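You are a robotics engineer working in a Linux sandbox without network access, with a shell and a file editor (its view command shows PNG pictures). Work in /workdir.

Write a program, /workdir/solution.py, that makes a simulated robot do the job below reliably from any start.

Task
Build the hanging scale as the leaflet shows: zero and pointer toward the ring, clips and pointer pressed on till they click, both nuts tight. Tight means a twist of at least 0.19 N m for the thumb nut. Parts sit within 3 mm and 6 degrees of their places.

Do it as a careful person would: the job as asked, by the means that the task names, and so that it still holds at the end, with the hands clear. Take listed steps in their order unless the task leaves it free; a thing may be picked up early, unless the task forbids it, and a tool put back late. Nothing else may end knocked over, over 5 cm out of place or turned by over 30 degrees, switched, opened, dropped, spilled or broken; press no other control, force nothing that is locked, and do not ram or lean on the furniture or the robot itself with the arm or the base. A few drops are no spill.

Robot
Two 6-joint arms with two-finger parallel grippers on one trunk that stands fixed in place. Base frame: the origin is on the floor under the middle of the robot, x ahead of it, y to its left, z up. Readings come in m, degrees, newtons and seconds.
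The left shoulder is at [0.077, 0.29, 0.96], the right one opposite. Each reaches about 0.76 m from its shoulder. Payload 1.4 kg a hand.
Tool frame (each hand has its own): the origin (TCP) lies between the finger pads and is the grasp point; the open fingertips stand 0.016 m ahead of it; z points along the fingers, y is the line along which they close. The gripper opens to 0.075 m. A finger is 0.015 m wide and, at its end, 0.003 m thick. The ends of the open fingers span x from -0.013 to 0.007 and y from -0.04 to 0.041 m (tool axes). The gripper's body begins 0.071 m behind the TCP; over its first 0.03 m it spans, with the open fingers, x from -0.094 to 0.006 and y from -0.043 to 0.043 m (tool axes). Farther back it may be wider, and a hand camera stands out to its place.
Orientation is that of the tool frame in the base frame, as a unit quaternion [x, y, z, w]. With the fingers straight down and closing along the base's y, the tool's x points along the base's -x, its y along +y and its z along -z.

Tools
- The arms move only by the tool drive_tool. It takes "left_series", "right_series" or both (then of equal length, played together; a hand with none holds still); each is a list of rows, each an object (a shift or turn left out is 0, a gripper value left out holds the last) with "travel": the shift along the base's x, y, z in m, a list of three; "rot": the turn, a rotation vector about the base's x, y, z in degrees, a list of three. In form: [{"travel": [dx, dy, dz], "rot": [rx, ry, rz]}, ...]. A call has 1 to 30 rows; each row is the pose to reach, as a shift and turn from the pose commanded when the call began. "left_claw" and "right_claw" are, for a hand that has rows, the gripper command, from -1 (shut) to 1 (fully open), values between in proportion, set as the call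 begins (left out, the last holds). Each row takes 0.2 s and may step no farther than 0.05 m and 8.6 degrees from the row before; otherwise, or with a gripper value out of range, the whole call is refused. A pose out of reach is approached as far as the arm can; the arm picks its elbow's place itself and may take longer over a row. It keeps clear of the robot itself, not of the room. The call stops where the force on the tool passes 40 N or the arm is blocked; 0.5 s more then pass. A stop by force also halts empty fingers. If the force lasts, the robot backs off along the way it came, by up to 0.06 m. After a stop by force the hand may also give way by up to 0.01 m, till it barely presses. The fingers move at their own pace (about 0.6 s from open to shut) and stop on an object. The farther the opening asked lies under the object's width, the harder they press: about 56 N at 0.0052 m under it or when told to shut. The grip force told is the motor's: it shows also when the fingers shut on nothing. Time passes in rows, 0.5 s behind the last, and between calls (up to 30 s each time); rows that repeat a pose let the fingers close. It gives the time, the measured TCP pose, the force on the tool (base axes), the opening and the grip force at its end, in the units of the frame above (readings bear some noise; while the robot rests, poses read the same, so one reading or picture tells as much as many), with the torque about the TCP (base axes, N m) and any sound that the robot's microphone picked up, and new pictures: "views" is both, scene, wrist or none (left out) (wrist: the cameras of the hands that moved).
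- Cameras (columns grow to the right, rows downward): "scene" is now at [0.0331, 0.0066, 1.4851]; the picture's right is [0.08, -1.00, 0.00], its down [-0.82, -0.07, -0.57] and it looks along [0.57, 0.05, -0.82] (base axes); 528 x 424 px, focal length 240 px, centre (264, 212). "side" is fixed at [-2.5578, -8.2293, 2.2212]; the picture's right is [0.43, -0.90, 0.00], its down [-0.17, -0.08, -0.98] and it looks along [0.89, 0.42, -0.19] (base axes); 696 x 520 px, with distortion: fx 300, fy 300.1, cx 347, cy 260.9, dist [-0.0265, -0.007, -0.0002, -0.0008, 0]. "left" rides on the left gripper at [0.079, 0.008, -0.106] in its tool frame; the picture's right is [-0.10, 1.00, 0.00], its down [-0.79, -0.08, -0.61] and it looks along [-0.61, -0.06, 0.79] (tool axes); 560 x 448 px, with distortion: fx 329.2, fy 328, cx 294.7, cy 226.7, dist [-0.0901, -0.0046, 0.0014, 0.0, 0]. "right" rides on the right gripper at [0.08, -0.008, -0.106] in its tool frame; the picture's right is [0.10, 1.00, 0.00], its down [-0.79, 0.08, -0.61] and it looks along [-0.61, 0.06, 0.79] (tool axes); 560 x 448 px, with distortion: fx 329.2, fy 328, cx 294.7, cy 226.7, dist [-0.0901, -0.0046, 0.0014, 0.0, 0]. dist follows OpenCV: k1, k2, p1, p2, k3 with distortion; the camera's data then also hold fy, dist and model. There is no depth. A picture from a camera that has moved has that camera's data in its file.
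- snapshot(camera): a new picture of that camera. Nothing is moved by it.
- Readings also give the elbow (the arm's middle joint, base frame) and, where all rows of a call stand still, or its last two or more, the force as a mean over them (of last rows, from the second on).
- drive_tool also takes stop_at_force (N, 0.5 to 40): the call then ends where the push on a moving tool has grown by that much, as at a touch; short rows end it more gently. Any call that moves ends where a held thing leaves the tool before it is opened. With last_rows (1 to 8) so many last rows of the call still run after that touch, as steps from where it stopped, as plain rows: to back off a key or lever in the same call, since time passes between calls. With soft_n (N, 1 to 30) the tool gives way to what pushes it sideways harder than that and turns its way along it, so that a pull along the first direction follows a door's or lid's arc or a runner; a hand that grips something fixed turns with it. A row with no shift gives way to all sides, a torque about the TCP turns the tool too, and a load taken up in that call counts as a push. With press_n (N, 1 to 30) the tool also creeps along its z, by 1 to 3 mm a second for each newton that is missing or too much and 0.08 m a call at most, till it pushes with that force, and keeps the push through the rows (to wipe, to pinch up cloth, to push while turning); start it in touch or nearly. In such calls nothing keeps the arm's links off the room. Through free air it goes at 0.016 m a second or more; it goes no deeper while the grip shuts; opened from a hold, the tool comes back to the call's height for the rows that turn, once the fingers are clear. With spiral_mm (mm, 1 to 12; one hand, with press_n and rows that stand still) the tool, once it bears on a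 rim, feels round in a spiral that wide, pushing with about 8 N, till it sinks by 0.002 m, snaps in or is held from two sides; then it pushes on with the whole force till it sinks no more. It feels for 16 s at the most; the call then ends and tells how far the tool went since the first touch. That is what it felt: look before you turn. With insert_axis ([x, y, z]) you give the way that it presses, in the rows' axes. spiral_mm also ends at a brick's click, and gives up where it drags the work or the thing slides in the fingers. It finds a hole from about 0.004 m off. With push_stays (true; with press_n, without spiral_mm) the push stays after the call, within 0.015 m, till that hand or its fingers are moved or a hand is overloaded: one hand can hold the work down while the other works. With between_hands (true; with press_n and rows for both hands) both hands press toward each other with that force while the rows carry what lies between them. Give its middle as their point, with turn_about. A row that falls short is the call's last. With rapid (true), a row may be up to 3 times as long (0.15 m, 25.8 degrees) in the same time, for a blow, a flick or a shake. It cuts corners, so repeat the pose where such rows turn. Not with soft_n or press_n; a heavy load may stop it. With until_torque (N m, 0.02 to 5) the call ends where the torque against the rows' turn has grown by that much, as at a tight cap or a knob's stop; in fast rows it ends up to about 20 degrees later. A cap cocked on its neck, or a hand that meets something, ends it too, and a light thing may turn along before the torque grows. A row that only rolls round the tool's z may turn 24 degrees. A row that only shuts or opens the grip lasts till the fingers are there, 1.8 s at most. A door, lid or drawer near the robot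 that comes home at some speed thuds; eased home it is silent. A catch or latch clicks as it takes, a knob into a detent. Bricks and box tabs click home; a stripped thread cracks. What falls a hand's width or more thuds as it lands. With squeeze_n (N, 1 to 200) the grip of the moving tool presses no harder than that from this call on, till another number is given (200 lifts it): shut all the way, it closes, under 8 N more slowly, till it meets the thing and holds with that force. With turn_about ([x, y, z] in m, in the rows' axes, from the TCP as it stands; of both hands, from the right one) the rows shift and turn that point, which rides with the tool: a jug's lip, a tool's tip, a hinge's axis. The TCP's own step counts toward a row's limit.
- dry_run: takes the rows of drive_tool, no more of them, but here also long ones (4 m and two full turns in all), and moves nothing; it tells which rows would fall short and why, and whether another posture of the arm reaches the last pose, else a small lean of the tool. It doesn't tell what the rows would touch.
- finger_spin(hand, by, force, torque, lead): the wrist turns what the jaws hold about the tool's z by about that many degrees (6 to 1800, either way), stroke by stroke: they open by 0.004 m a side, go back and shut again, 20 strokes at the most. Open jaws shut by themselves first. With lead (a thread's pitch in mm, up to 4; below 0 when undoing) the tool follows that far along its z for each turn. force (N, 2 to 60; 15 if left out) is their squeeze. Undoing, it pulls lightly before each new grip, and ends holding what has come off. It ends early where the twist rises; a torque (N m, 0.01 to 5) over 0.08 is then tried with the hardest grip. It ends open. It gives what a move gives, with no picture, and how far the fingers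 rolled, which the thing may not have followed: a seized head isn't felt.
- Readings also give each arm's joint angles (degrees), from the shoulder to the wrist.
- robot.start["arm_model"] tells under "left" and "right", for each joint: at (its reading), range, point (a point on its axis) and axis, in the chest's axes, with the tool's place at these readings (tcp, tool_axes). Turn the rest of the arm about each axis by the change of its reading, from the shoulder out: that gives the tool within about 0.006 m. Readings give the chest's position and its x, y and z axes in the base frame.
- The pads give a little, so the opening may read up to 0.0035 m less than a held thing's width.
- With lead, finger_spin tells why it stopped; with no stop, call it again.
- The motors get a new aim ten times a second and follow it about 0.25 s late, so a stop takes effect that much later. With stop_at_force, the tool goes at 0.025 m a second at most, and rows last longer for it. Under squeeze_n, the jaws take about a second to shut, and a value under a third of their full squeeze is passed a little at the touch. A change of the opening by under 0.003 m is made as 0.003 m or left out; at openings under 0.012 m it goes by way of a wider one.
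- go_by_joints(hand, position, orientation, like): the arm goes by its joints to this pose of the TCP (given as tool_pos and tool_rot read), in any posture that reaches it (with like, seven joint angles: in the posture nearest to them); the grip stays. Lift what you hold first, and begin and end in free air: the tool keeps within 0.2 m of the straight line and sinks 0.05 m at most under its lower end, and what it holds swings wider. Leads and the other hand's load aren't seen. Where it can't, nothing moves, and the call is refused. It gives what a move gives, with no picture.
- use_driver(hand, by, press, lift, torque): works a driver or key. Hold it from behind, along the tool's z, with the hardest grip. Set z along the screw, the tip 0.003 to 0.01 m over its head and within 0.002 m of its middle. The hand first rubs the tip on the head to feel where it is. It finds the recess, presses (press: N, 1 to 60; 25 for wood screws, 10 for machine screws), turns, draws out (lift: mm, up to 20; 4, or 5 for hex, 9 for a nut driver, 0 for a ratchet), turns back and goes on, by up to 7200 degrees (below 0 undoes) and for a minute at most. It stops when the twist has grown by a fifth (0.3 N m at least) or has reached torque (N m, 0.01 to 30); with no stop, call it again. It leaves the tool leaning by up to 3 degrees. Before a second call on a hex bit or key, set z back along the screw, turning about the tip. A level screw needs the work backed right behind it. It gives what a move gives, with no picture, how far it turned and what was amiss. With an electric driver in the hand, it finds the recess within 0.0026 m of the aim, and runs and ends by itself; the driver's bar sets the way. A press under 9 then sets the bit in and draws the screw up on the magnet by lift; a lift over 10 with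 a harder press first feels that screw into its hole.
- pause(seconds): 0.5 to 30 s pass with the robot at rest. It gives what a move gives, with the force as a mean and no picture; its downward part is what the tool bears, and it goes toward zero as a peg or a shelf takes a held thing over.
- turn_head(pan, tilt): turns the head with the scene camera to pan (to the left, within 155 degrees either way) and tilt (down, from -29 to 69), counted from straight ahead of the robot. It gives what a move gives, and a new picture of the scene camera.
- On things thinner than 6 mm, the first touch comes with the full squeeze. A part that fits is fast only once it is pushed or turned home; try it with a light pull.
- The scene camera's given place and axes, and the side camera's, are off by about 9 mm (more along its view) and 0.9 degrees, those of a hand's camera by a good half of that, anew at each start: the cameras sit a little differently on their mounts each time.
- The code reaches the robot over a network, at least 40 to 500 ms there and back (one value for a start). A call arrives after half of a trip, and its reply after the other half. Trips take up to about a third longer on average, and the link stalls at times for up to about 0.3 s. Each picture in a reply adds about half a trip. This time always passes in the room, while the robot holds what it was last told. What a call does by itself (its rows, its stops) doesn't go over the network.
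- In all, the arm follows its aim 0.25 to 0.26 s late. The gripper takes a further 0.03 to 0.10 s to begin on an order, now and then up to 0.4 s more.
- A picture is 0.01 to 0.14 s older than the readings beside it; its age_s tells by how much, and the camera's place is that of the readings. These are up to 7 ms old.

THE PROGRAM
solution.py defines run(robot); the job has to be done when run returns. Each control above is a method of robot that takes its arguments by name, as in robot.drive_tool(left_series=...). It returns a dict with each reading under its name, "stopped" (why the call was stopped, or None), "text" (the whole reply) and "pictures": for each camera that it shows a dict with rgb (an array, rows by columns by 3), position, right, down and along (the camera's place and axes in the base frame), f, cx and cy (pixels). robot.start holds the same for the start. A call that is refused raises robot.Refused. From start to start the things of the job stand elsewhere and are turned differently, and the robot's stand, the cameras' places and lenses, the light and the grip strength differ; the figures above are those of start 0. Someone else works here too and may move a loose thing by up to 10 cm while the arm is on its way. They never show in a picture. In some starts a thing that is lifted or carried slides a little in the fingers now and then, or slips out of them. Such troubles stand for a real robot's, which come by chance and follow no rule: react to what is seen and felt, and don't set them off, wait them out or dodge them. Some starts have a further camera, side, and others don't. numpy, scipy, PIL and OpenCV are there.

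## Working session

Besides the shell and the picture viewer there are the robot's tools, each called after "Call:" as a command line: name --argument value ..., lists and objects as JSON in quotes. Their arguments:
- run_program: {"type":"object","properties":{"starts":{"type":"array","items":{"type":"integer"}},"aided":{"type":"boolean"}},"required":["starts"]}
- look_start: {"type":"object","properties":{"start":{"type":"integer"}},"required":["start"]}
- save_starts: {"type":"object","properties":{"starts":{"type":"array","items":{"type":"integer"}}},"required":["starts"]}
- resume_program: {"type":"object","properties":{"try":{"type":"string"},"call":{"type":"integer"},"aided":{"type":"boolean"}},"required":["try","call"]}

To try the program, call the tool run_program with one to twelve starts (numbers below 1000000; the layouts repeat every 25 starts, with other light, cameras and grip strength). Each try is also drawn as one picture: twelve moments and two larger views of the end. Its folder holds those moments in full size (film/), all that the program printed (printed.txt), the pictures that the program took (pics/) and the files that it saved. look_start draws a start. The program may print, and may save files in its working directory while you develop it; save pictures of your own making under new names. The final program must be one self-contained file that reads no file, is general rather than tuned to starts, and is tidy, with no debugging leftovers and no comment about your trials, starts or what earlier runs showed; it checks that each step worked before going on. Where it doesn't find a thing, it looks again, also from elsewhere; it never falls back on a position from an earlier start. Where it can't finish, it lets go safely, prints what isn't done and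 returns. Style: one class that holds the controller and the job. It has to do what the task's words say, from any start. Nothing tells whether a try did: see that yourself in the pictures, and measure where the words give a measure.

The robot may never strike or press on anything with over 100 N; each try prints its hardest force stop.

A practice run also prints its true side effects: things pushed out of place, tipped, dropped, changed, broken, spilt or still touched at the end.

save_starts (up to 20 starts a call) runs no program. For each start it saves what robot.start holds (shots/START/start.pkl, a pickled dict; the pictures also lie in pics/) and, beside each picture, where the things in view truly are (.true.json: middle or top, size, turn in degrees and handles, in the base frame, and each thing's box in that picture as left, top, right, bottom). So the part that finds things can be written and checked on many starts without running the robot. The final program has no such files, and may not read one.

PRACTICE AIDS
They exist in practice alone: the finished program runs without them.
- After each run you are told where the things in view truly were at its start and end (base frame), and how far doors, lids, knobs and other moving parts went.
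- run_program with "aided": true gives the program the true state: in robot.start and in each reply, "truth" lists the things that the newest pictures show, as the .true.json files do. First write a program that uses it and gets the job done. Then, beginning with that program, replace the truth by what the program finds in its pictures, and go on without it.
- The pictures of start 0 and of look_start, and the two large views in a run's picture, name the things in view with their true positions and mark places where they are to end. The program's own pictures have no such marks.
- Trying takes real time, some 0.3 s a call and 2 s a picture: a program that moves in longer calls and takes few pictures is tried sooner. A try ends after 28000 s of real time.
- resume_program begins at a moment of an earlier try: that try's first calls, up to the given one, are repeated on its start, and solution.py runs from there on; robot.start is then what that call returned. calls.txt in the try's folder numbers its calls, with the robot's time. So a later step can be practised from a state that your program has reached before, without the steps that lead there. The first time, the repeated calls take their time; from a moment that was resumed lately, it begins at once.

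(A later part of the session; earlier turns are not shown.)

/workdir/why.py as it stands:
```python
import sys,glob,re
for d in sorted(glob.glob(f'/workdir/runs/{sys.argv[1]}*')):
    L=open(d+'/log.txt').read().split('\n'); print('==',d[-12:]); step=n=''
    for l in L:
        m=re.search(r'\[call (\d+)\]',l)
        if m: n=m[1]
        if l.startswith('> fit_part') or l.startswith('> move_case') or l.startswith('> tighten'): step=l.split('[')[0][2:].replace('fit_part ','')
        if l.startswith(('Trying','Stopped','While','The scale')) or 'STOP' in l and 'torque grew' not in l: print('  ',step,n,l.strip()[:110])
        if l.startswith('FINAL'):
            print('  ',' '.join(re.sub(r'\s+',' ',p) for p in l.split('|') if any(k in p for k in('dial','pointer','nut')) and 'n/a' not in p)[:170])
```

Call:
run_program --starts '[200,201,203,204,207,208,210,211,212,213,214,215]' --aided true

```text
start 200: the program ran to its end; ended at 1936 s after 1172 calls; force stops 0; side effects: none; picture: runs/070_start200/film.png
truly, at the start (base frame, m): ring hanger middle [0.416, -0.203, 0.748], turned 169.0 degrees; hook bar middle [0.584, -0.107, 0.748], turned -85.0 degrees; coil spring middle [0.441, 0.048, 0.746], turned -1.0 degrees; coil spring middle [0.728, 0.085, 0.746], turned 120.0 degrees; brass pinion middle [0.47, 0.295, 0.778], turned -90.0 degrees; bearing bridge middle [0.456, 0.444, 0.76], turned -92.0 degrees; scale dial middle [0.685, -0.309, 0.745], turned 174.0 degrees; glazed cover middle [0.717, 0.446, 0.755], turned 55.0 degrees; scale pointer middle [0.468, -0.356, 0.746], turned -115.0 degrees; push clip middle [0.358, 0.332, 0.746], turned -82.0 degrees; thumb nut middle [0.372, 0.186, 0.753], turned 129.0 degrees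; push clip middle [0.47, 0.582, 0.746], turned -164.0 degrees; thumb nut middle [0.392, 0.029, 0.753], turned 124.0 degrees; scale case middle [0.575, 0.1, 0.791], turned -90.0 degrees
truly, at the end (base frame, m): hook bar middle [0.342, -0.058, 0.752], turned -92.0 degrees; scale dial middle [0.403, -0.06, 0.787], turned -92.0 degrees; glazed cover middle [0.402, -0.059, 0.801], turned -92.0 degrees; scale pointer middle [0.424, -0.061, 0.803], turned -92.0 degrees; thumb nut middle [0.398, -0.166, 0.812], turned -50.0 degrees; thumb nut middle [0.406, 0.046, 0.812], turned -120.0 degrees
320 views, clock 1936 calls 1172 cpu 155 MB 232

start 201: the program ran to its end; ended at 2690 s after 1538 calls; force stops 1, the hardest at 40 N; side effects: none; picture: runs/070_start201/film.png
truly, at the start (base frame, m): ring hanger middle [0.38, -0.341, 0.748], turned 132.0 degrees; hook bar middle [0.61, -0.223, 0.748], turned 91.0 degrees; coil spring middle [0.504, -0.358, 0.746], turned 180.0 degrees; coil spring middle [0.409, -0.163, 0.746], turned -175.0 degrees; brass pinion middle [0.47, 0.145, 0.778], turned -90.0 degrees; bearing bridge middle [0.47, 0.292, 0.76], turned -90.0 degrees; scale dial middle [0.635, -0.494, 0.745], turned -101.0 degrees; glazed cover middle [0.686, 0.278, 0.755], turned 88.0 degrees; scale pointer middle [0.703, -0.332, 0.746], turned -81.0 degrees; push clip middle [0.473, 0.478, 0.746], turned 177.0 degrees; thumb nut middle [0.429, 0.287, 0.761], turned -95.0 degrees; push clip middle [0.447, 0.033, 0.746], turned 124.0 degrees; thumb nut middle [0.371, 0.15, 0.753], turned 180.0 degrees; scale case middle [0.575, -0.05, 0.791], turned -90.0 degrees
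truly, at the end (base frame, m): ring hanger middle [0.307, -0.246, 0.752], turned 89.0 degrees; hook bar middle [0.46, -0.249, 0.752], turned 89.0 degrees; brass pinion middle [0.399, -0.248, 0.774], turned -95.0 degrees; scale dial middle [0.399, -0.248, 0.787], turned 88.0 degrees; glazed cover middle [0.4, -0.249, 0.801], turned -91.0 degrees; scale pointer middle [0.377, -0.247, 0.803], turned 88.0 degrees; thumb nut middle [0.397, -0.354, 0.812], turned 61.0 degrees; thumb nut middle [0.402, -0.142, 0.812], turned -168.0 degrees; scale case middle [0.4, -0.248, 0.773], turned 89.0 degrees
454 views, clock 2690 calls 1538 cpu 260 MB 239

start 203: the program ran to its end; ended at 1872 s after 1221 calls; force stops 0; side effects: none; picture: runs/070_start203/film.png
truly, at the start (base frame, m): ring hanger middle [0.482, -0.264, 0.748], turned 27.0 degrees; hook bar middle [0.753, -0.203, 0.748], turned -83.0 degrees; coil spring middle [0.465, 0.113, 0.746], turned -82.0 degrees; coil spring middle [0.453, -0.414, 0.746], turned 11.0 degrees; brass pinion middle [0.52, 0.195, 0.778], turned -90.0 degrees; bearing bridge middle [0.5, 0.339, 0.757], turned -75.0 degrees; scale dial middle [0.72, -0.37, 0.745], turned -96.0 degrees; glazed cover middle [0.705, 0.351, 0.755], turned 98.0 degrees; scale pointer middle [0.577, -0.473, 0.746], turned -40.0 degrees; push clip middle [0.429, 0.247, 0.746], turned 103.0 degrees; thumb nut middle [0.419, 0.356, 0.753], turned -55.0 degrees; push clip middle [0.446, 0.188, 0.754], turned 46.0 degrees; thumb nut middle [0.485, 0.507, 0.753], turned -104.0 degrees
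truly, at the end (base frame, m): ring hanger middle [0.563, -0.236, 0.752], turned -78.0 degrees; hook bar middle [0.413, -0.268, 0.752], turned -77.0 degrees; brass pinion middle [0.472, -0.255, 0.774], turned -86.0 degrees; scale dial middle [0.472, -0.254, 0.787], turned -77.0 degrees; glazed cover middle [0.472, -0.255, 0.801], turned 103.0 degrees; scale pointer middle [0.494, -0.25, 0.803], turned -78.0 degrees; thumb nut middle [0.45, -0.151, 0.812], turned -49.0 degrees; thumb nut middle [0.495, -0.358, 0.812], turned -136.0 degrees; scale case middle [0.472, -0.254, 0.773], turned -78.0 degrees
336 views, clock 1872 calls 1221 cpu 158 MB 216

start 204: the program ran to its end; ended at 1947 s after 1207 calls; force stops 0; side effects: none; picture: runs/070_start204/film.png
truly, at the start (base frame, m): ring hanger middle [0.418, -0.323, 0.748], turned -2.0 degrees; hook bar middle [0.71, -0.263, 0.748], turned -9.0 degrees; coil spring middle [0.404, -0.101, 0.746], turned -51.0 degrees; coil spring middle [0.429, -0.173, 0.746], turned -83.0 degrees; brass pinion middle [0.47, 0.195, 0.778], turned -90.0 degrees; bearing bridge middle [0.451, 0.287, 0.759], turned -91.0 degrees; scale dial middle [0.656, -0.489, 0.745], turned -146.0 degrees; glazed cover middle [0.739, 0.328, 0.755], turned 81.0 degrees; scale pointer middle [0.434, -0.474, 0.746], turned -3.0 degrees; push clip middle [0.456, 0.018, 0.746], turned -31.0 degrees; thumb nut middle [0.408, 0.066, 0.753], turned -104.0 degrees; thumb nut middle [0.411, 0.006, 0.753], turned -111.0 degrees
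truly, at the end (base frame, m): ring hanger middle [0.455, 0.016, 0.752], turned -34.0 degrees; hook bar middle [0.37, -0.112, 0.752], turned -34.0 degrees; scale dial middle [0.403, -0.061, 0.787], turned -32.0 degrees; glazed cover middle [0.402, -0.061, 0.801], turned -33.0 degrees; scale pointer middle [0.415, -0.043, 0.803], turned -32.0 degrees; thumb nut middle [0.492, -0.12, 0.812], turned -117.0 degrees; thumb nut middle [0.315, -0.003, 0.812], turned -64.0 degrees; scale case middle [0.403, -0.061, 0.773], turned -33.0 degrees
330 views, clock 1947 calls 1207 cpu 204 MB 221

start 207: the program ran to its end; ended at 2054 s after 1098 calls; force stops 0; side effects: none; picture: runs/070_start207/film.png
truly, at the start (base frame, m): ring hanger middle [0.508, -0.322, 0.748], turned -4.0 degrees; hook bar middle [0.677, -0.221, 0.748], turned -97.0 degrees; coil spring middle [0.462, -0.171, 0.746], turned 39.0 degrees; coil spring middle [0.451, -0.03, 0.746], turned 155.0 degrees; brass pinion middle [0.52, 0.195, 0.778], turned -90.0 degrees; bearing bridge middle [0.52, 0.342, 0.76], turned -90.0 degrees; scale dial middle [0.726, -0.42, 0.745], turned -158.0 degrees; glazed cover middle [0.753, 0.272, 0.755], turned -106.0 degrees; scale pointer middle [0.593, -0.447, 0.746], turned 178.0 degrees; push clip middle [0.503, 0.107, 0.746], turned 79.0 degrees; thumb nut middle [0.416, 0.373, 0.753], turned 52.0 degrees; push clip middle [0.571, 0.222, 0.746], turned 143.0 degrees; thumb nut middle [0.507, 0.453, 0.753], turned -1.0 degrees; scale case middle [0.625, 0.0, 0.791], turned -90.0 degrees
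truly, at the end (base frame, m): hook bar middle [0.382, -0.277, 0.752], turned -89.0 degrees; brass pinion middle [0.442, -0.276, 0.774], turned -106.0 degrees; scale dial middle [0.443, -0.276, 0.787], turned -89.0 degrees; glazed cover middle [0.442, -0.275, 0.801], turned 90.0 degrees; scale pointer middle [0.464, -0.276, 0.803], turned -90.0 degrees; thumb nut middle [0.441, -0.17, 0.812], turned -118.0 degrees; thumb nut middle [0.443, -0.382, 0.812], turned -74.0 degrees; scale case middle [0.442, -0.276, 0.773], turned -89.0 degrees
303 views, clock 2054 calls 1098 cpu 148 MB 223

start 208: the program ran to its end; ended at 1858 s after 1066 calls; force stops 0; side effects: none; picture: runs/070_start208/film.png
truly, at the start (base frame, m): ring hanger middle [0.47, -0.483, 0.748], turned -102.0 degrees; hook bar middle [0.637, -0.154, 0.748], turned -95.0 degrees; coil spring middle [0.464, -0.037, 0.746], turned 0.0 degrees; coil spring middle [0.47, -0.165, 0.746], turned -128.0 degrees; brass pinion middle [0.47, 0.245, 0.778], turned -90.0 degrees; bearing bridge middle [0.47, 0.392, 0.76], turned -90.0 degrees; scale dial middle [0.703, -0.355, 0.745], turned 143.0 degrees; glazed cover middle [0.745, 0.417, 0.755], turned -63.0 degrees; scale pointer middle [0.44, -0.353, 0.746], turned 125.0 degrees; push clip middle [0.47, 0.524, 0.746], turned -151.0 degrees; thumb nut middle [0.423, 0.216, 0.761], turned -106.0 degrees; push clip middle [0.422, 0.273, 0.754], turned -132.0 degrees; thumb nut middle [0.418, 0.412, 0.761], turned 151.0 degrees; scale case middle [0.575, 0.05, 0.791], turned -90.0 degrees
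truly, at the end (base frame, m): ring hanger middle [0.451, -0.082, 0.752], turned -145.0 degrees; hook bar middle [0.361, 0.043, 0.752], turned -144.0 degrees; scale dial middle [0.397, -0.007, 0.787], turned -145.0 degrees; glazed cover middle [0.397, -0.006, 0.801], turned 36.0 degrees; scale pointer middle [0.41, -0.024, 0.803], turned -144.0 degrees; thumb nut middle [0.311, -0.069, 0.812], turned 64.0 degrees; thumb nut middle [0.482, 0.056, 0.812], turned -169.0 degrees
312 views, clock 1858 calls 1066 cpu 172 MB 218

start 210: the program ran to its end; ended at 1938 s after 1129 calls; force stops 0; side effects: none; picture: runs/070_start210/film.png
truly, at the start (base frame, m): ring hanger middle [0.48, -0.231, 0.748], turned -168.0 degrees; hook bar middle [0.618, -0.1, 0.748], turned -88.0 degrees; coil spring middle [0.429, -0.101, 0.746], turned -71.0 degrees; coil spring middle [0.443, 0.012, 0.746], turned 22.0 degrees; brass pinion middle [0.47, 0.295, 0.778], turned -90.0 degrees; bearing bridge middle [0.461, 0.386, 0.759], turned -85.0 degrees; scale dial middle [0.766, -0.333, 0.745], turned -18.0 degrees; glazed cover middle [0.689, 0.474, 0.755], turned -49.0 degrees; scale pointer middle [0.428, -0.372, 0.746], turned 173.0 degrees; push clip middle [0.408, 0.148, 0.746], turned -44.0 degrees; thumb nut middle [0.424, 0.196, 0.753], turned 159.0 degrees; push clip middle [0.402, 0.241, 0.746], turned -144.0 degrees; thumb nut middle [0.352, 0.317, 0.753], turned 150.0 degrees; scale case middle [0.575, 0.1, 0.791], turned -90.0 degrees
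truly, at the end (base frame, m): hook bar middle [0.337, 0.023, 0.752], turned -122.0 degrees; scale dial middle [0.389, -0.009, 0.787], turned -122.0 degrees; glazed cover middle [0.388, -0.01, 0.801], turned -122.0 degrees; scale pointer middle [0.407, -0.021, 0.803], turned -121.0 degrees; thumb nut middle [0.332, -0.099, 0.812], turned 31.0 degrees; thumb nut middle [0.445, 0.08, 0.812], turned 166.0 degrees
319 views, clock 1938 calls 1129 cpu 200 MB 251

start 211: the program ran to its end; ended at 1918 s after 1179 calls; force stops 0; side effects: none; picture: runs/070_start211/film.png
truly, at the start (base frame, m): ring hanger middle [0.402, -0.275, 0.748], turned 110.0 degrees; hook bar middle [0.567, -0.281, 0.748], turned -106.0 degrees; coil spring middle [0.401, -0.175, 0.746], turned -100.0 degrees; coil spring middle [0.435, -0.046, 0.746], turned -31.0 degrees; brass pinion middle [0.47, 0.145, 0.778], turned -90.0 degrees; bearing bridge middle [0.45, 0.243, 0.759], turned -95.0 degrees; scale dial middle [0.619, -0.462, 0.745], turned 19.0 degrees; glazed cover middle [0.693, 0.238, 0.755], turned -81.0 degrees; scale pointer middle [0.423, -0.523, 0.746], turned 45.0 degrees; push clip middle [0.555, 0.133, 0.746], turned 95.0 degrees; thumb nut middle [0.359, 0.002, 0.753], turned -63.0 degrees; push clip middle [0.446, 0.029, 0.746], turned -180.0 degrees; thumb nut middle [0.362, -0.111, 0.753], turned 123.0 degrees; scale case middle [0.575, -0.05, 0.791], turned -90.0 degrees
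truly, at the end (base frame, m): ring hanger middle [0.437, -0.066, 0.752], turned -154.0 degrees; hook bar middle [0.371, 0.073, 0.752], turned -155.0 degrees; scale dial middle [0.397, 0.019, 0.787], turned -155.0 degrees; glazed cover middle [0.398, 0.018, 0.801], turned 25.0 degrees; scale pointer middle [0.406, -0.002, 0.803], turned -155.0 degrees; thumb nut middle [0.493, 0.063, 0.812], turned 161.0 degrees; thumb nut middle [0.301, -0.027, 0.812], turned -36.0 degrees
320 views, clock 1918 calls 1179 cpu 163 MB 225

start 212: the program ran to its end; ended at 2492 s after 1282 calls; force stops 0; side effects: none; picture: runs/070_start212/film.png
truly, at the start (base frame, m): ring hanger middle [0.419, -0.278, 0.748], turned -88.0 degrees; hook bar middle [0.71, -0.206, 0.748], turned 38.0 degrees; coil spring middle [0.446, -0.08, 0.746], turned 123.0 degrees; coil spring middle [0.431, 0.084, 0.746], turned -123.0 degrees; brass pinion middle [0.47, 0.245, 0.778], turned -90.0 degrees; bearing bridge middle [0.462, 0.364, 0.76], turned -95.0 degrees; scale dial middle [0.71, -0.402, 0.745], turned 1.0 degrees; glazed cover middle [0.725, 0.401, 0.755], turned -157.0 degrees; scale pointer middle [0.427, -0.148, 0.746], turned -95.0 degrees; push clip middle [0.431, 0.459, 0.754], turned -130.0 degrees; thumb nut middle [0.403, -0.007, 0.753], turned -163.0 degrees; push clip middle [0.609, 0.218, 0.746], turned 130.0 degrees; thumb nut middle [0.372, 0.296, 0.753], turned -82.0 degrees; scale case middle [0.575, 0.05, 0.791], turned -90.0 degrees
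truly, at the end (base frame, m): ring hanger middle [0.445, 0.009, 0.752], turned -148.0 degrees; hook bar middle [0.364, 0.139, 0.752], turned -149.0 degrees; scale dial middle [0.396, 0.087, 0.787], turned -148.0 degrees; glazed cover middle [0.396, 0.088, 0.801], turned -148.0 degrees; scale pointer middle [0.408, 0.069, 0.803], turned -148.0 degrees; thumb nut middle [0.486, 0.143, 0.812], turned -100.0 degrees; thumb nut middle [0.306, 0.031, 0.812], turned -11.0 degrees; scale case middle [0.396, 0.087, 0.773], turned -148.0 degrees
359 views, clock 2492 calls 1282 cpu 183 MB 220

start 213: the program ran to its end; ended at 2322 s after 1300 calls; force stops 0; side effects: none; picture: runs/070_start213/film.png
truly, at the start (base frame, m): ring hanger middle [0.506, -0.126, 0.748], turned 156.0 degrees; hook bar middle [0.718, -0.108, 0.748], turned -76.0 degrees; coil spring middle [0.489, 0.001, 0.746], turned -88.0 degrees; coil spring middle [0.484, -0.28, 0.746], turned -3.0 degrees; brass pinion middle [0.52, 0.295, 0.778], turned -90.0 degrees; bearing bridge middle [0.481, 0.386, 0.751], turned -86.0 degrees; scale dial middle [0.624, -0.337, 0.745], turned -94.0 degrees; glazed cover middle [0.77, 0.445, 0.755], turned 43.0 degrees; scale pointer middle [0.502, -0.458, 0.746], turned 89.0 degrees; push clip middle [0.424, 0.294, 0.746], turned -63.0 degrees; thumb nut middle [0.464, 0.485, 0.761], turned -7.0 degrees; thumb nut middle [0.501, 0.173, 0.753], turned -36.0 degrees
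truly, at the end (base frame, m): ring hanger middle [0.535, -0.063, 0.752], turned -92.0 degrees; hook bar middle [0.382, -0.057, 0.752], turned -92.0 degrees; scale dial middle [0.443, -0.059, 0.787], turned -92.0 degrees; glazed cover middle [0.443, -0.059, 0.801], turned 88.0 degrees; scale pointer middle [0.465, -0.059, 0.803], turned -90.0 degrees; thumb nut middle [0.439, -0.165, 0.812], turned -84.0 degrees; thumb nut middle [0.446, 0.047, 0.812], turned 61.0 degrees
370 views, clock 2322 calls 1300 cpu 237 MB 247

start 214: the program ran to its end; ended at 1204 s after 750 calls; force stops 0; side effects: none; picture: runs/070_start214/film.png
truly, at the start (base frame, m): ring hanger middle [0.579, -0.335, 0.748], turned 15.0 degrees; hook bar middle [0.711, -0.197, 0.748], turned -81.0 degrees; coil spring middle [0.492, -0.328, 0.746], turned -170.0 degrees; coil spring middle [0.501, -0.162, 0.746], turned 3.0 degrees; bearing bridge middle [0.551, 0.292, 0.759], turned -82.0 degrees; scale dial middle [0.739, -0.424, 0.745], turned -89.0 degrees; glazed cover middle [0.779, 0.417, 0.755], turned 77.0 degrees; scale pointer middle [0.526, -0.523, 0.746], turned 119.0 degrees; push clip middle [0.469, 0.32, 0.746], turned 14.0 degrees; thumb nut middle [0.507, 0.51, 0.753], turned 31.0 degrees; push clip middle [0.53, 0.113, 0.746], turned 62.0 degrees; thumb nut middle [0.522, 0.045, 0.753], turned -66.0 degrees
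truly, at the end (base frame, m): ring hanger middle [0.579, -0.184, 0.752], turned -61.0 degrees; hook bar middle [0.443, -0.258, 0.752], turned -62.0 degrees; brass pinion middle [0.498, -0.228, 0.774], turned -138.0 degrees; scale dial middle [0.498, -0.227, 0.789], turned -62.0 degrees; glazed cover middle [0.779, 0.417, 0.755], turned 77.0 degrees; scale pointer middle [0.548, -0.06, 0.746], turned -179.0 degrees; thumb nut middle [0.507, 0.51, 0.753], turned 31.0 degrees; thumb nut middle [0.522, 0.045, 0.753], turned -66.0 degrees; scale case middle [0.497, -0.229, 0.773], turned -61.0 degrees
239 views, clock 1204 calls 750 cpu 122 MB 208

start 215: the program ran to its end; ended at 2111 s after 1184 calls; force stops 0; side effects: none; picture: runs/070_start215/film.png
truly, at the start (base frame, m): ring hanger middle [0.543, -0.445, 0.748], turned -9.0 degrees; hook bar middle [0.679, -0.244, 0.748], turned -95.0 degrees; coil spring middle [0.434, -0.106, 0.746], turned -10.0 degrees; coil spring middle [0.431, -0.35, 0.746], turned -10.0 degrees; brass pinion middle [0.52, 0.145, 0.778], turned -90.0 degrees; bearing bridge middle [0.478, 0.277, 0.751], turned -87.0 degrees; scale dial middle [0.755, -0.427, 0.745], turned -27.0 degrees; glazed cover middle [0.724, 0.323, 0.755], turned 89.0 degrees; scale pointer middle [0.458, -0.56, 0.746], turned 125.0 degrees; push clip middle [0.511, -0.028, 0.746], turned 67.0 degrees; thumb nut middle [0.49, -0.13, 0.753], turned 31.0 degrees; push clip middle [0.482, 0.033, 0.746], turned -94.0 degrees; thumb nut middle [0.474, 0.077, 0.753], turned 167.0 degrees; scale case middle [0.625, -0.05, 0.791], turned -90.0 degrees
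truly, at the end (base frame, m): ring hanger middle [0.536, -0.234, 0.752], turned -62.0 degrees; hook bar middle [0.4, -0.306, 0.752], turned -62.0 degrees; brass pinion middle [0.453, -0.278, 0.774], turned 178.0 degrees; scale dial middle [0.454, -0.278, 0.787], turned -61.0 degrees; glazed cover middle [0.454, -0.278, 0.801], turned 118.0 degrees; scale pointer middle [0.473, -0.267, 0.803], turned -62.0 degrees; thumb nut middle [0.404, -0.184, 0.812], turned -145.0 degrees; thumb nut middle [0.503, -0.371, 0.812], turned 20.0 degrees; scale case middle [0.453, -0.277, 0.773], turned -62.0 degrees
326 views, clock 2111 calls 1184 cpu 167 MB 212
```

```bash
cd /workdir && python why.py 070 2>&1 | head -120; ls runs | tail -15
```

```text
== 070_start200
   move_case  82 STOP 94 drive_tool stopped in row 1 (right hand): the held thing left the tool; the commanded pose is now the 
   move_case  82 Trying again: the hand met something, or lost its load.
   hook bar 0  238 STOP 239 drive_tool stopped in row 3 (right hand): the held thing left the tool; the commanded pose is now the
   hook bar 0  238 Trying again: the arm met something on its way, or lost its load.
   tighten 1  1042 The scale is built.
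    dial [-0. 1. -0.5 0. 0. ]   pointer [ 0.2 1. -1. 0. 0. ]   nut [-0.1 0.3 -5.8 -0. 0. ]   nut [ 0.1 -0.3 -5.8 0. 0. ]
== 070_start201
   pointer 0  609 Trying again: the pointer does not go on.
   pointer 0  785 Trying again: the pointer does not click.
   pointer 0  836 Trying again: the pointer does not click.
   pointer 0  875 STOP 882 drive_tool stopped in row 1 (right hand): the force on the tool passed its limit at 40 N (the reading
   tighten 1  1417 The scale is built.
    dial [-0. 1. -0.5 -1. 0. ]   pointer [ 0.2 2. -1. -1. 0. ]   nut [-0. 1.1 -5.8 -0. 0. ]   nut [ 0. -0.1 -5.8 0. 0. ]
== 070_start203
   pointer 0  585 Trying again: the pointer does not click.
   tighten 1  1093 The scale is built.
    dial [ 0. 0. -0.5 1. 0. ]   pointer [ 0.7 1.4 -1. 0. 0. ]   nut [ 0.7 -0.1 -5.8 0. 0. ]   nut [ 0.5 0.9 -5.8 -0. 0. ]
== 070_start204
   tighten 1  1067 The scale is built.
    dial [ 0. 0. -0.5 1. 0. ]   pointer [ 0.6 0.6 -1. 1. 0. ]   nut [ 0.6 0.7 -5.8 -0. 0. ]   nut [ 0.8 -1. -5.8 -0. 0. ]
== 070_start207
   tighten 1  969 The scale is built.
    dial [ 0. 1. -0.5 0. 0. ]   pointer [ 0. 1. -1. -1. 0.]   nut [-0. 0.9 -5.8 -0. 0. ]   nut [ 0. -0.9 -5.8 0. 0. ]
== 070_start208
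   tighten 1  937 The scale is built.
    dial [ 0.6 0.8 -0.5 -1. 0. ]   pointer [ 0.1 1.2 -1. 0. 0. ]   nut [ 0.8 -0.2 -5.8 -0. 0. ]   nut [ 0.6 0.4 -5.8 -0. 0. ]
== 070_start210
   tighten 1  1006 The scale is built.
    dial [-0.8 -0.5 -0.5 0. 0. ]   pointer [ 0.2 0.1 -1. 1. 0. ]   nut [ 0. -0.2 -5.8 -0. 0. ]   nut [-0.3 -1.2 -5.8 0. 0. ]
== 070_start211
   tighten 1  1043 The scale is built.
    dial [-0.4 -0.9 -0.5 0. 0. ]   pointer [ 0.3 0.9 -1. 0. 0. ]   nut [-0. -0.2 -5.8 -0. 0. ]   nut [ 0. 0.2 -5.8 0. 0. ]
== 070_start212
   pointer 0  529 Trying again: the pointer does not go on.
   tighten 1  1150 The scale is built.
    dial [ 0. 0. -0.5 0. 0. ]   pointer [-0.6 0.6 -1. 0. 0. ]   nut [ 0. 0.2 -5.8 0. 0. ]   nut [-0. -0.2 -5.8 0. 0. ]
== 070_start213
   pointer 0  519 Trying again: the pointer does not go on.
   tighten 1  1172 The scale is built.
    dial [ 0. 0. -0.5 0. 0. ]   pointer [-0. 1. -1. 2. 0.]   nut [-0. -0.7 -5.8 0. 0. ]   nut [ 0.1 -0.3 -5.8 0. 0. ]
== 070_start214
   dial 0  732 Stopped, as the case is lost from sight. Not fitted: dial, pointer, cover, nut, nut
    dial [-1.3 1.8 1.5 -1. 2. ]   pointer [-141.6 136.4 -58. -118. 0. ]   nut [-121.5 154.7 -64.8 -0. 90. ]   nut [-333.5 154.7 -64.8 -0. 90. ]
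== 070_start215
   tighten 1  1042 The scale is built.
    dial [ 1.4 0.4 -0.5 1. 0. ]   pointer [ 0.6 1.4 -1. 0. 0. ]   nut [ 0.9 0.4 -5.8 -0. 0. ]   nut [ 0.5 0. -5.8 0. 0. ]
067_start209
068_start195
069_start195
070_start200
070_start201
070_start203
070_start204
070_start207
070_start208
070_start210
070_start211
070_start212
070_start213
070_start214
070_start215
```

```bash
cd /workdir; wc -l src/*.py
```

```text
   123 src/dbg.py
     4 src/end.py
   385 src/p1.py
   235 src/p2.py
   133 src/p3.py
   330 src/p4.py
   255 src/p5.py
   273 src/p6.py
   378 src/p7.py
   356 src/p8.py
  2472 total
```

```bash
cd /workdir && cat nl.py; python nl.py 070_start214 540 740 170 | head -120
```

```text
# nl.py RUN from to : nut log in brief
import sys,re
L=open(f'/workdir/runs/{sys.argv[1]}/log.txt').read().split('\n'); a,b=map(int,sys.argv[2:4]); n=0
for l in L:
    m=re.search(r'(?:\[call |#|call |STOP )(\d+)',l)
    if m: n=int(m[1])
    if a<=n<=b and not l.startswith('  see') and not l.startswith('> route'):
        l=re.sub(r'\s+',' ',l); l=re.sub(r"drive_tool \{'(\w+)': ([\d.]+)\}",r'\1 \2',l); l=re.sub(r'(offset #\d+ \[ ?\S+ \S+ \S+) \S+ \S+ \S+ ?\]',r'\1]',l); print(l[:int(sys.argv[4]) if sys.argv[4:] else 120])
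 lower left -1.1 Fz 2.9
 grip w 14.6
< take True
> put clip [call 549]
 lower left -0.3 Fz 9.1
 grip w 32.7
<route 0.5 right 24 tilt 0 from [489.2 -40.2 739.8] h-135.0 t0.0 to None cpu 0.0
> take clip [call 557]
 lower left -1.1 Fz 1.6
 grip w 14.6
< take True
> insert clip [call 568]
 offset #571 [-1.1 -1. 47.1] true [-0.7 -0.6 48. -0. 0. ]
 offset #573 [-1. -0.5 44.1] true [-0.2 0.2 44. -0. 1. ]
 offset #576 [ 1.2 -2. 9.5] true [ 1.1 -1.6 10. -0. 1. ]
 offset #580 [-0.3 0.2 14.4] true [-0.2 0.2 15. -0. 1. ]
 call 581 press_n 4 r [ 467.2 -176.3 783.8] F [-3.5 -1.2 7.3] w 14.6 57.3 
 offset #582 [-0.3 0. 0.6] true [-0.2 0.2 1. -0. 1. ]
< insert None
 note 583 heard: snap
 bear 583 [ -0. -0. -10.] moved [-0.2 -0.2 -0.7 0.3 0. -0.2] F [ 6.2 -0.3 5. ] heard: snap
 grip w 32.7
RELEASE clip #586 est [0. 0. 0.] true [-0.2 0.2 0. -0. 0. ]
< fit_part None
CHECKPOINT insert ('clip', 0) 586 t=888
> draw_back [call 586]
> fit_part clip 1 [call 586]
<route 5.1 left 75 tilt 22 from [470.4 322.9 739.8] h60.0 t0.0 to [486.2 -35.7 739.8] h45.0 t0.0 cpu 0.8
<route 5.1 left 75 tilt 22 from [470.4 322.9 739.8] h60.0 t0.0 to [486.2 -35.7 739.8] h45.0 t0.0 cpu 0.8
> take clip [call 586]
 lower left 0.7 Fz 2.6
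 grip w 14.9
< take True
> put clip [call 596]
 lower left 0.7 Fz 6.3
 grip w 32.7
<route 0.5 right 24 tilt 0 from [489.8 -39.5 739.8] h-135.0 t0.0 to None cpu 0.0
> take clip [call 604]
 lower left 1.3 Fz 2.5
 grip w 14.9
< take True
> insert clip [call 614]
 offset #616 [-4. 0.6 44.5] true [-3.8 0.8 46. 0. 1. ]
 offset #618 [-1. 0.2 45.3] true [-1.6 0.7 46. 0. 1. ]
 offset #621 [ 0.5 -0.4 13.8] true [ 0.2 -0.2 14. 0. 1. ]
 offset #625 [-0.4 -1.9 10.6] true [-0.8 -2. 12. 0. 1. ]
 offset #629 [ 0.8 -0.5 14.1] true [ 1.1 -0.7 15. 0. 1. ]
 offset #633 [ 0.6 -0.4 13.6] true [ 0.2 -0.2 15. 0. 1. ]
 offset #637 [-0.2 -0.2 13.7] true [-0.7 0.2 14. 0. 1. ]
 call 638 press_n 4 r [ 523.3 -280.2 784.8] F [-0.7 0.6 6.3] w 14.9 56.5 
 offset #639 [ 0.4 -0. 0.3] true [ 0.2 -0.2 1. 0. 1. ]
< insert None
 note 640 heard: snap
 bear 640 [ -0. -0. -10.] moved [ 0.1 -0.8 -0.9 -0.3 -0. 0. ] F [3.8 1.1 5.4] heard: snap
 grip w 32.9
RELEASE clip #643 est [0. 0. 0.] true [ 0.2 -0.2 0. 0. 0. ]
< fit_part None
CHECKPOINT insert ('clip', 1) 643 t=967
> draw_back [call 643]
> fit_part dial 0 [call 643]
<route 12.5 right 82 tilt 50 from [ 739.3 -428.6 740.5] h-89.6 t0.5 to [ 480.2 -467.7 739.8] h-90.0 t0.0 cpu 0.5
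<route 12.5 right 82 tilt 50 from [ 739.3 -428.6 740.5] h-89.6 t0.5 to [ 480.2 -467.7 739.8] h-90.0 t0.0 cpu 0.5
<route 12.5 right 82 tilt 50 from [ 739.3 -428.6 740.5] h-89.6 t0.5 to [ 480.2 -467.7 739.8] h-90.0 t0.0 cpu 0.5
> take dial [call 643]
 lower left -1.3 Fz -0.3
 grip w 25.1
< take True
> put dial [call 655]
 lower left -1.8 Fz 4.5
 grip w 43.2
<route 0.2 right 23 tilt 1 from [ 487.1 -470.8 741.1] h-88.6 t0.9 to None cpu 0.0
> take dial [call 663]
 lower left -2.1 Fz 1.9
 grip w 25.4
< take True
> insert dial [call 675]
 offset #677 [-16.7 -59. 41.6] true [-17.2 -57.9 41.5 0. 0. ]
 offset #679 [ 0.2 -1.9 29.6] true [ 0. 0. 28.5 0. 0. ]
 offset #681 [ 0.5 -0.9 20.3] true [ 0.5 0.9 19.5 0. 0. ]
 offset #685 [ 0.4 0. 21.] true [ 0.1 2.2 20.5 0. 0. ]
 call 686 press_n 4 r [ 496.7 -226.6 801.2] F [-3.7 -1.4 5.6] w 25.4 57.0 
 offset #687 [-0.8 1.5 3.5] true [-1.3 1.8 3.5 -1. 1. ]
< insert None
 grip w 43.5
> seek dial [call 696]
> seek_case [call 732]
```

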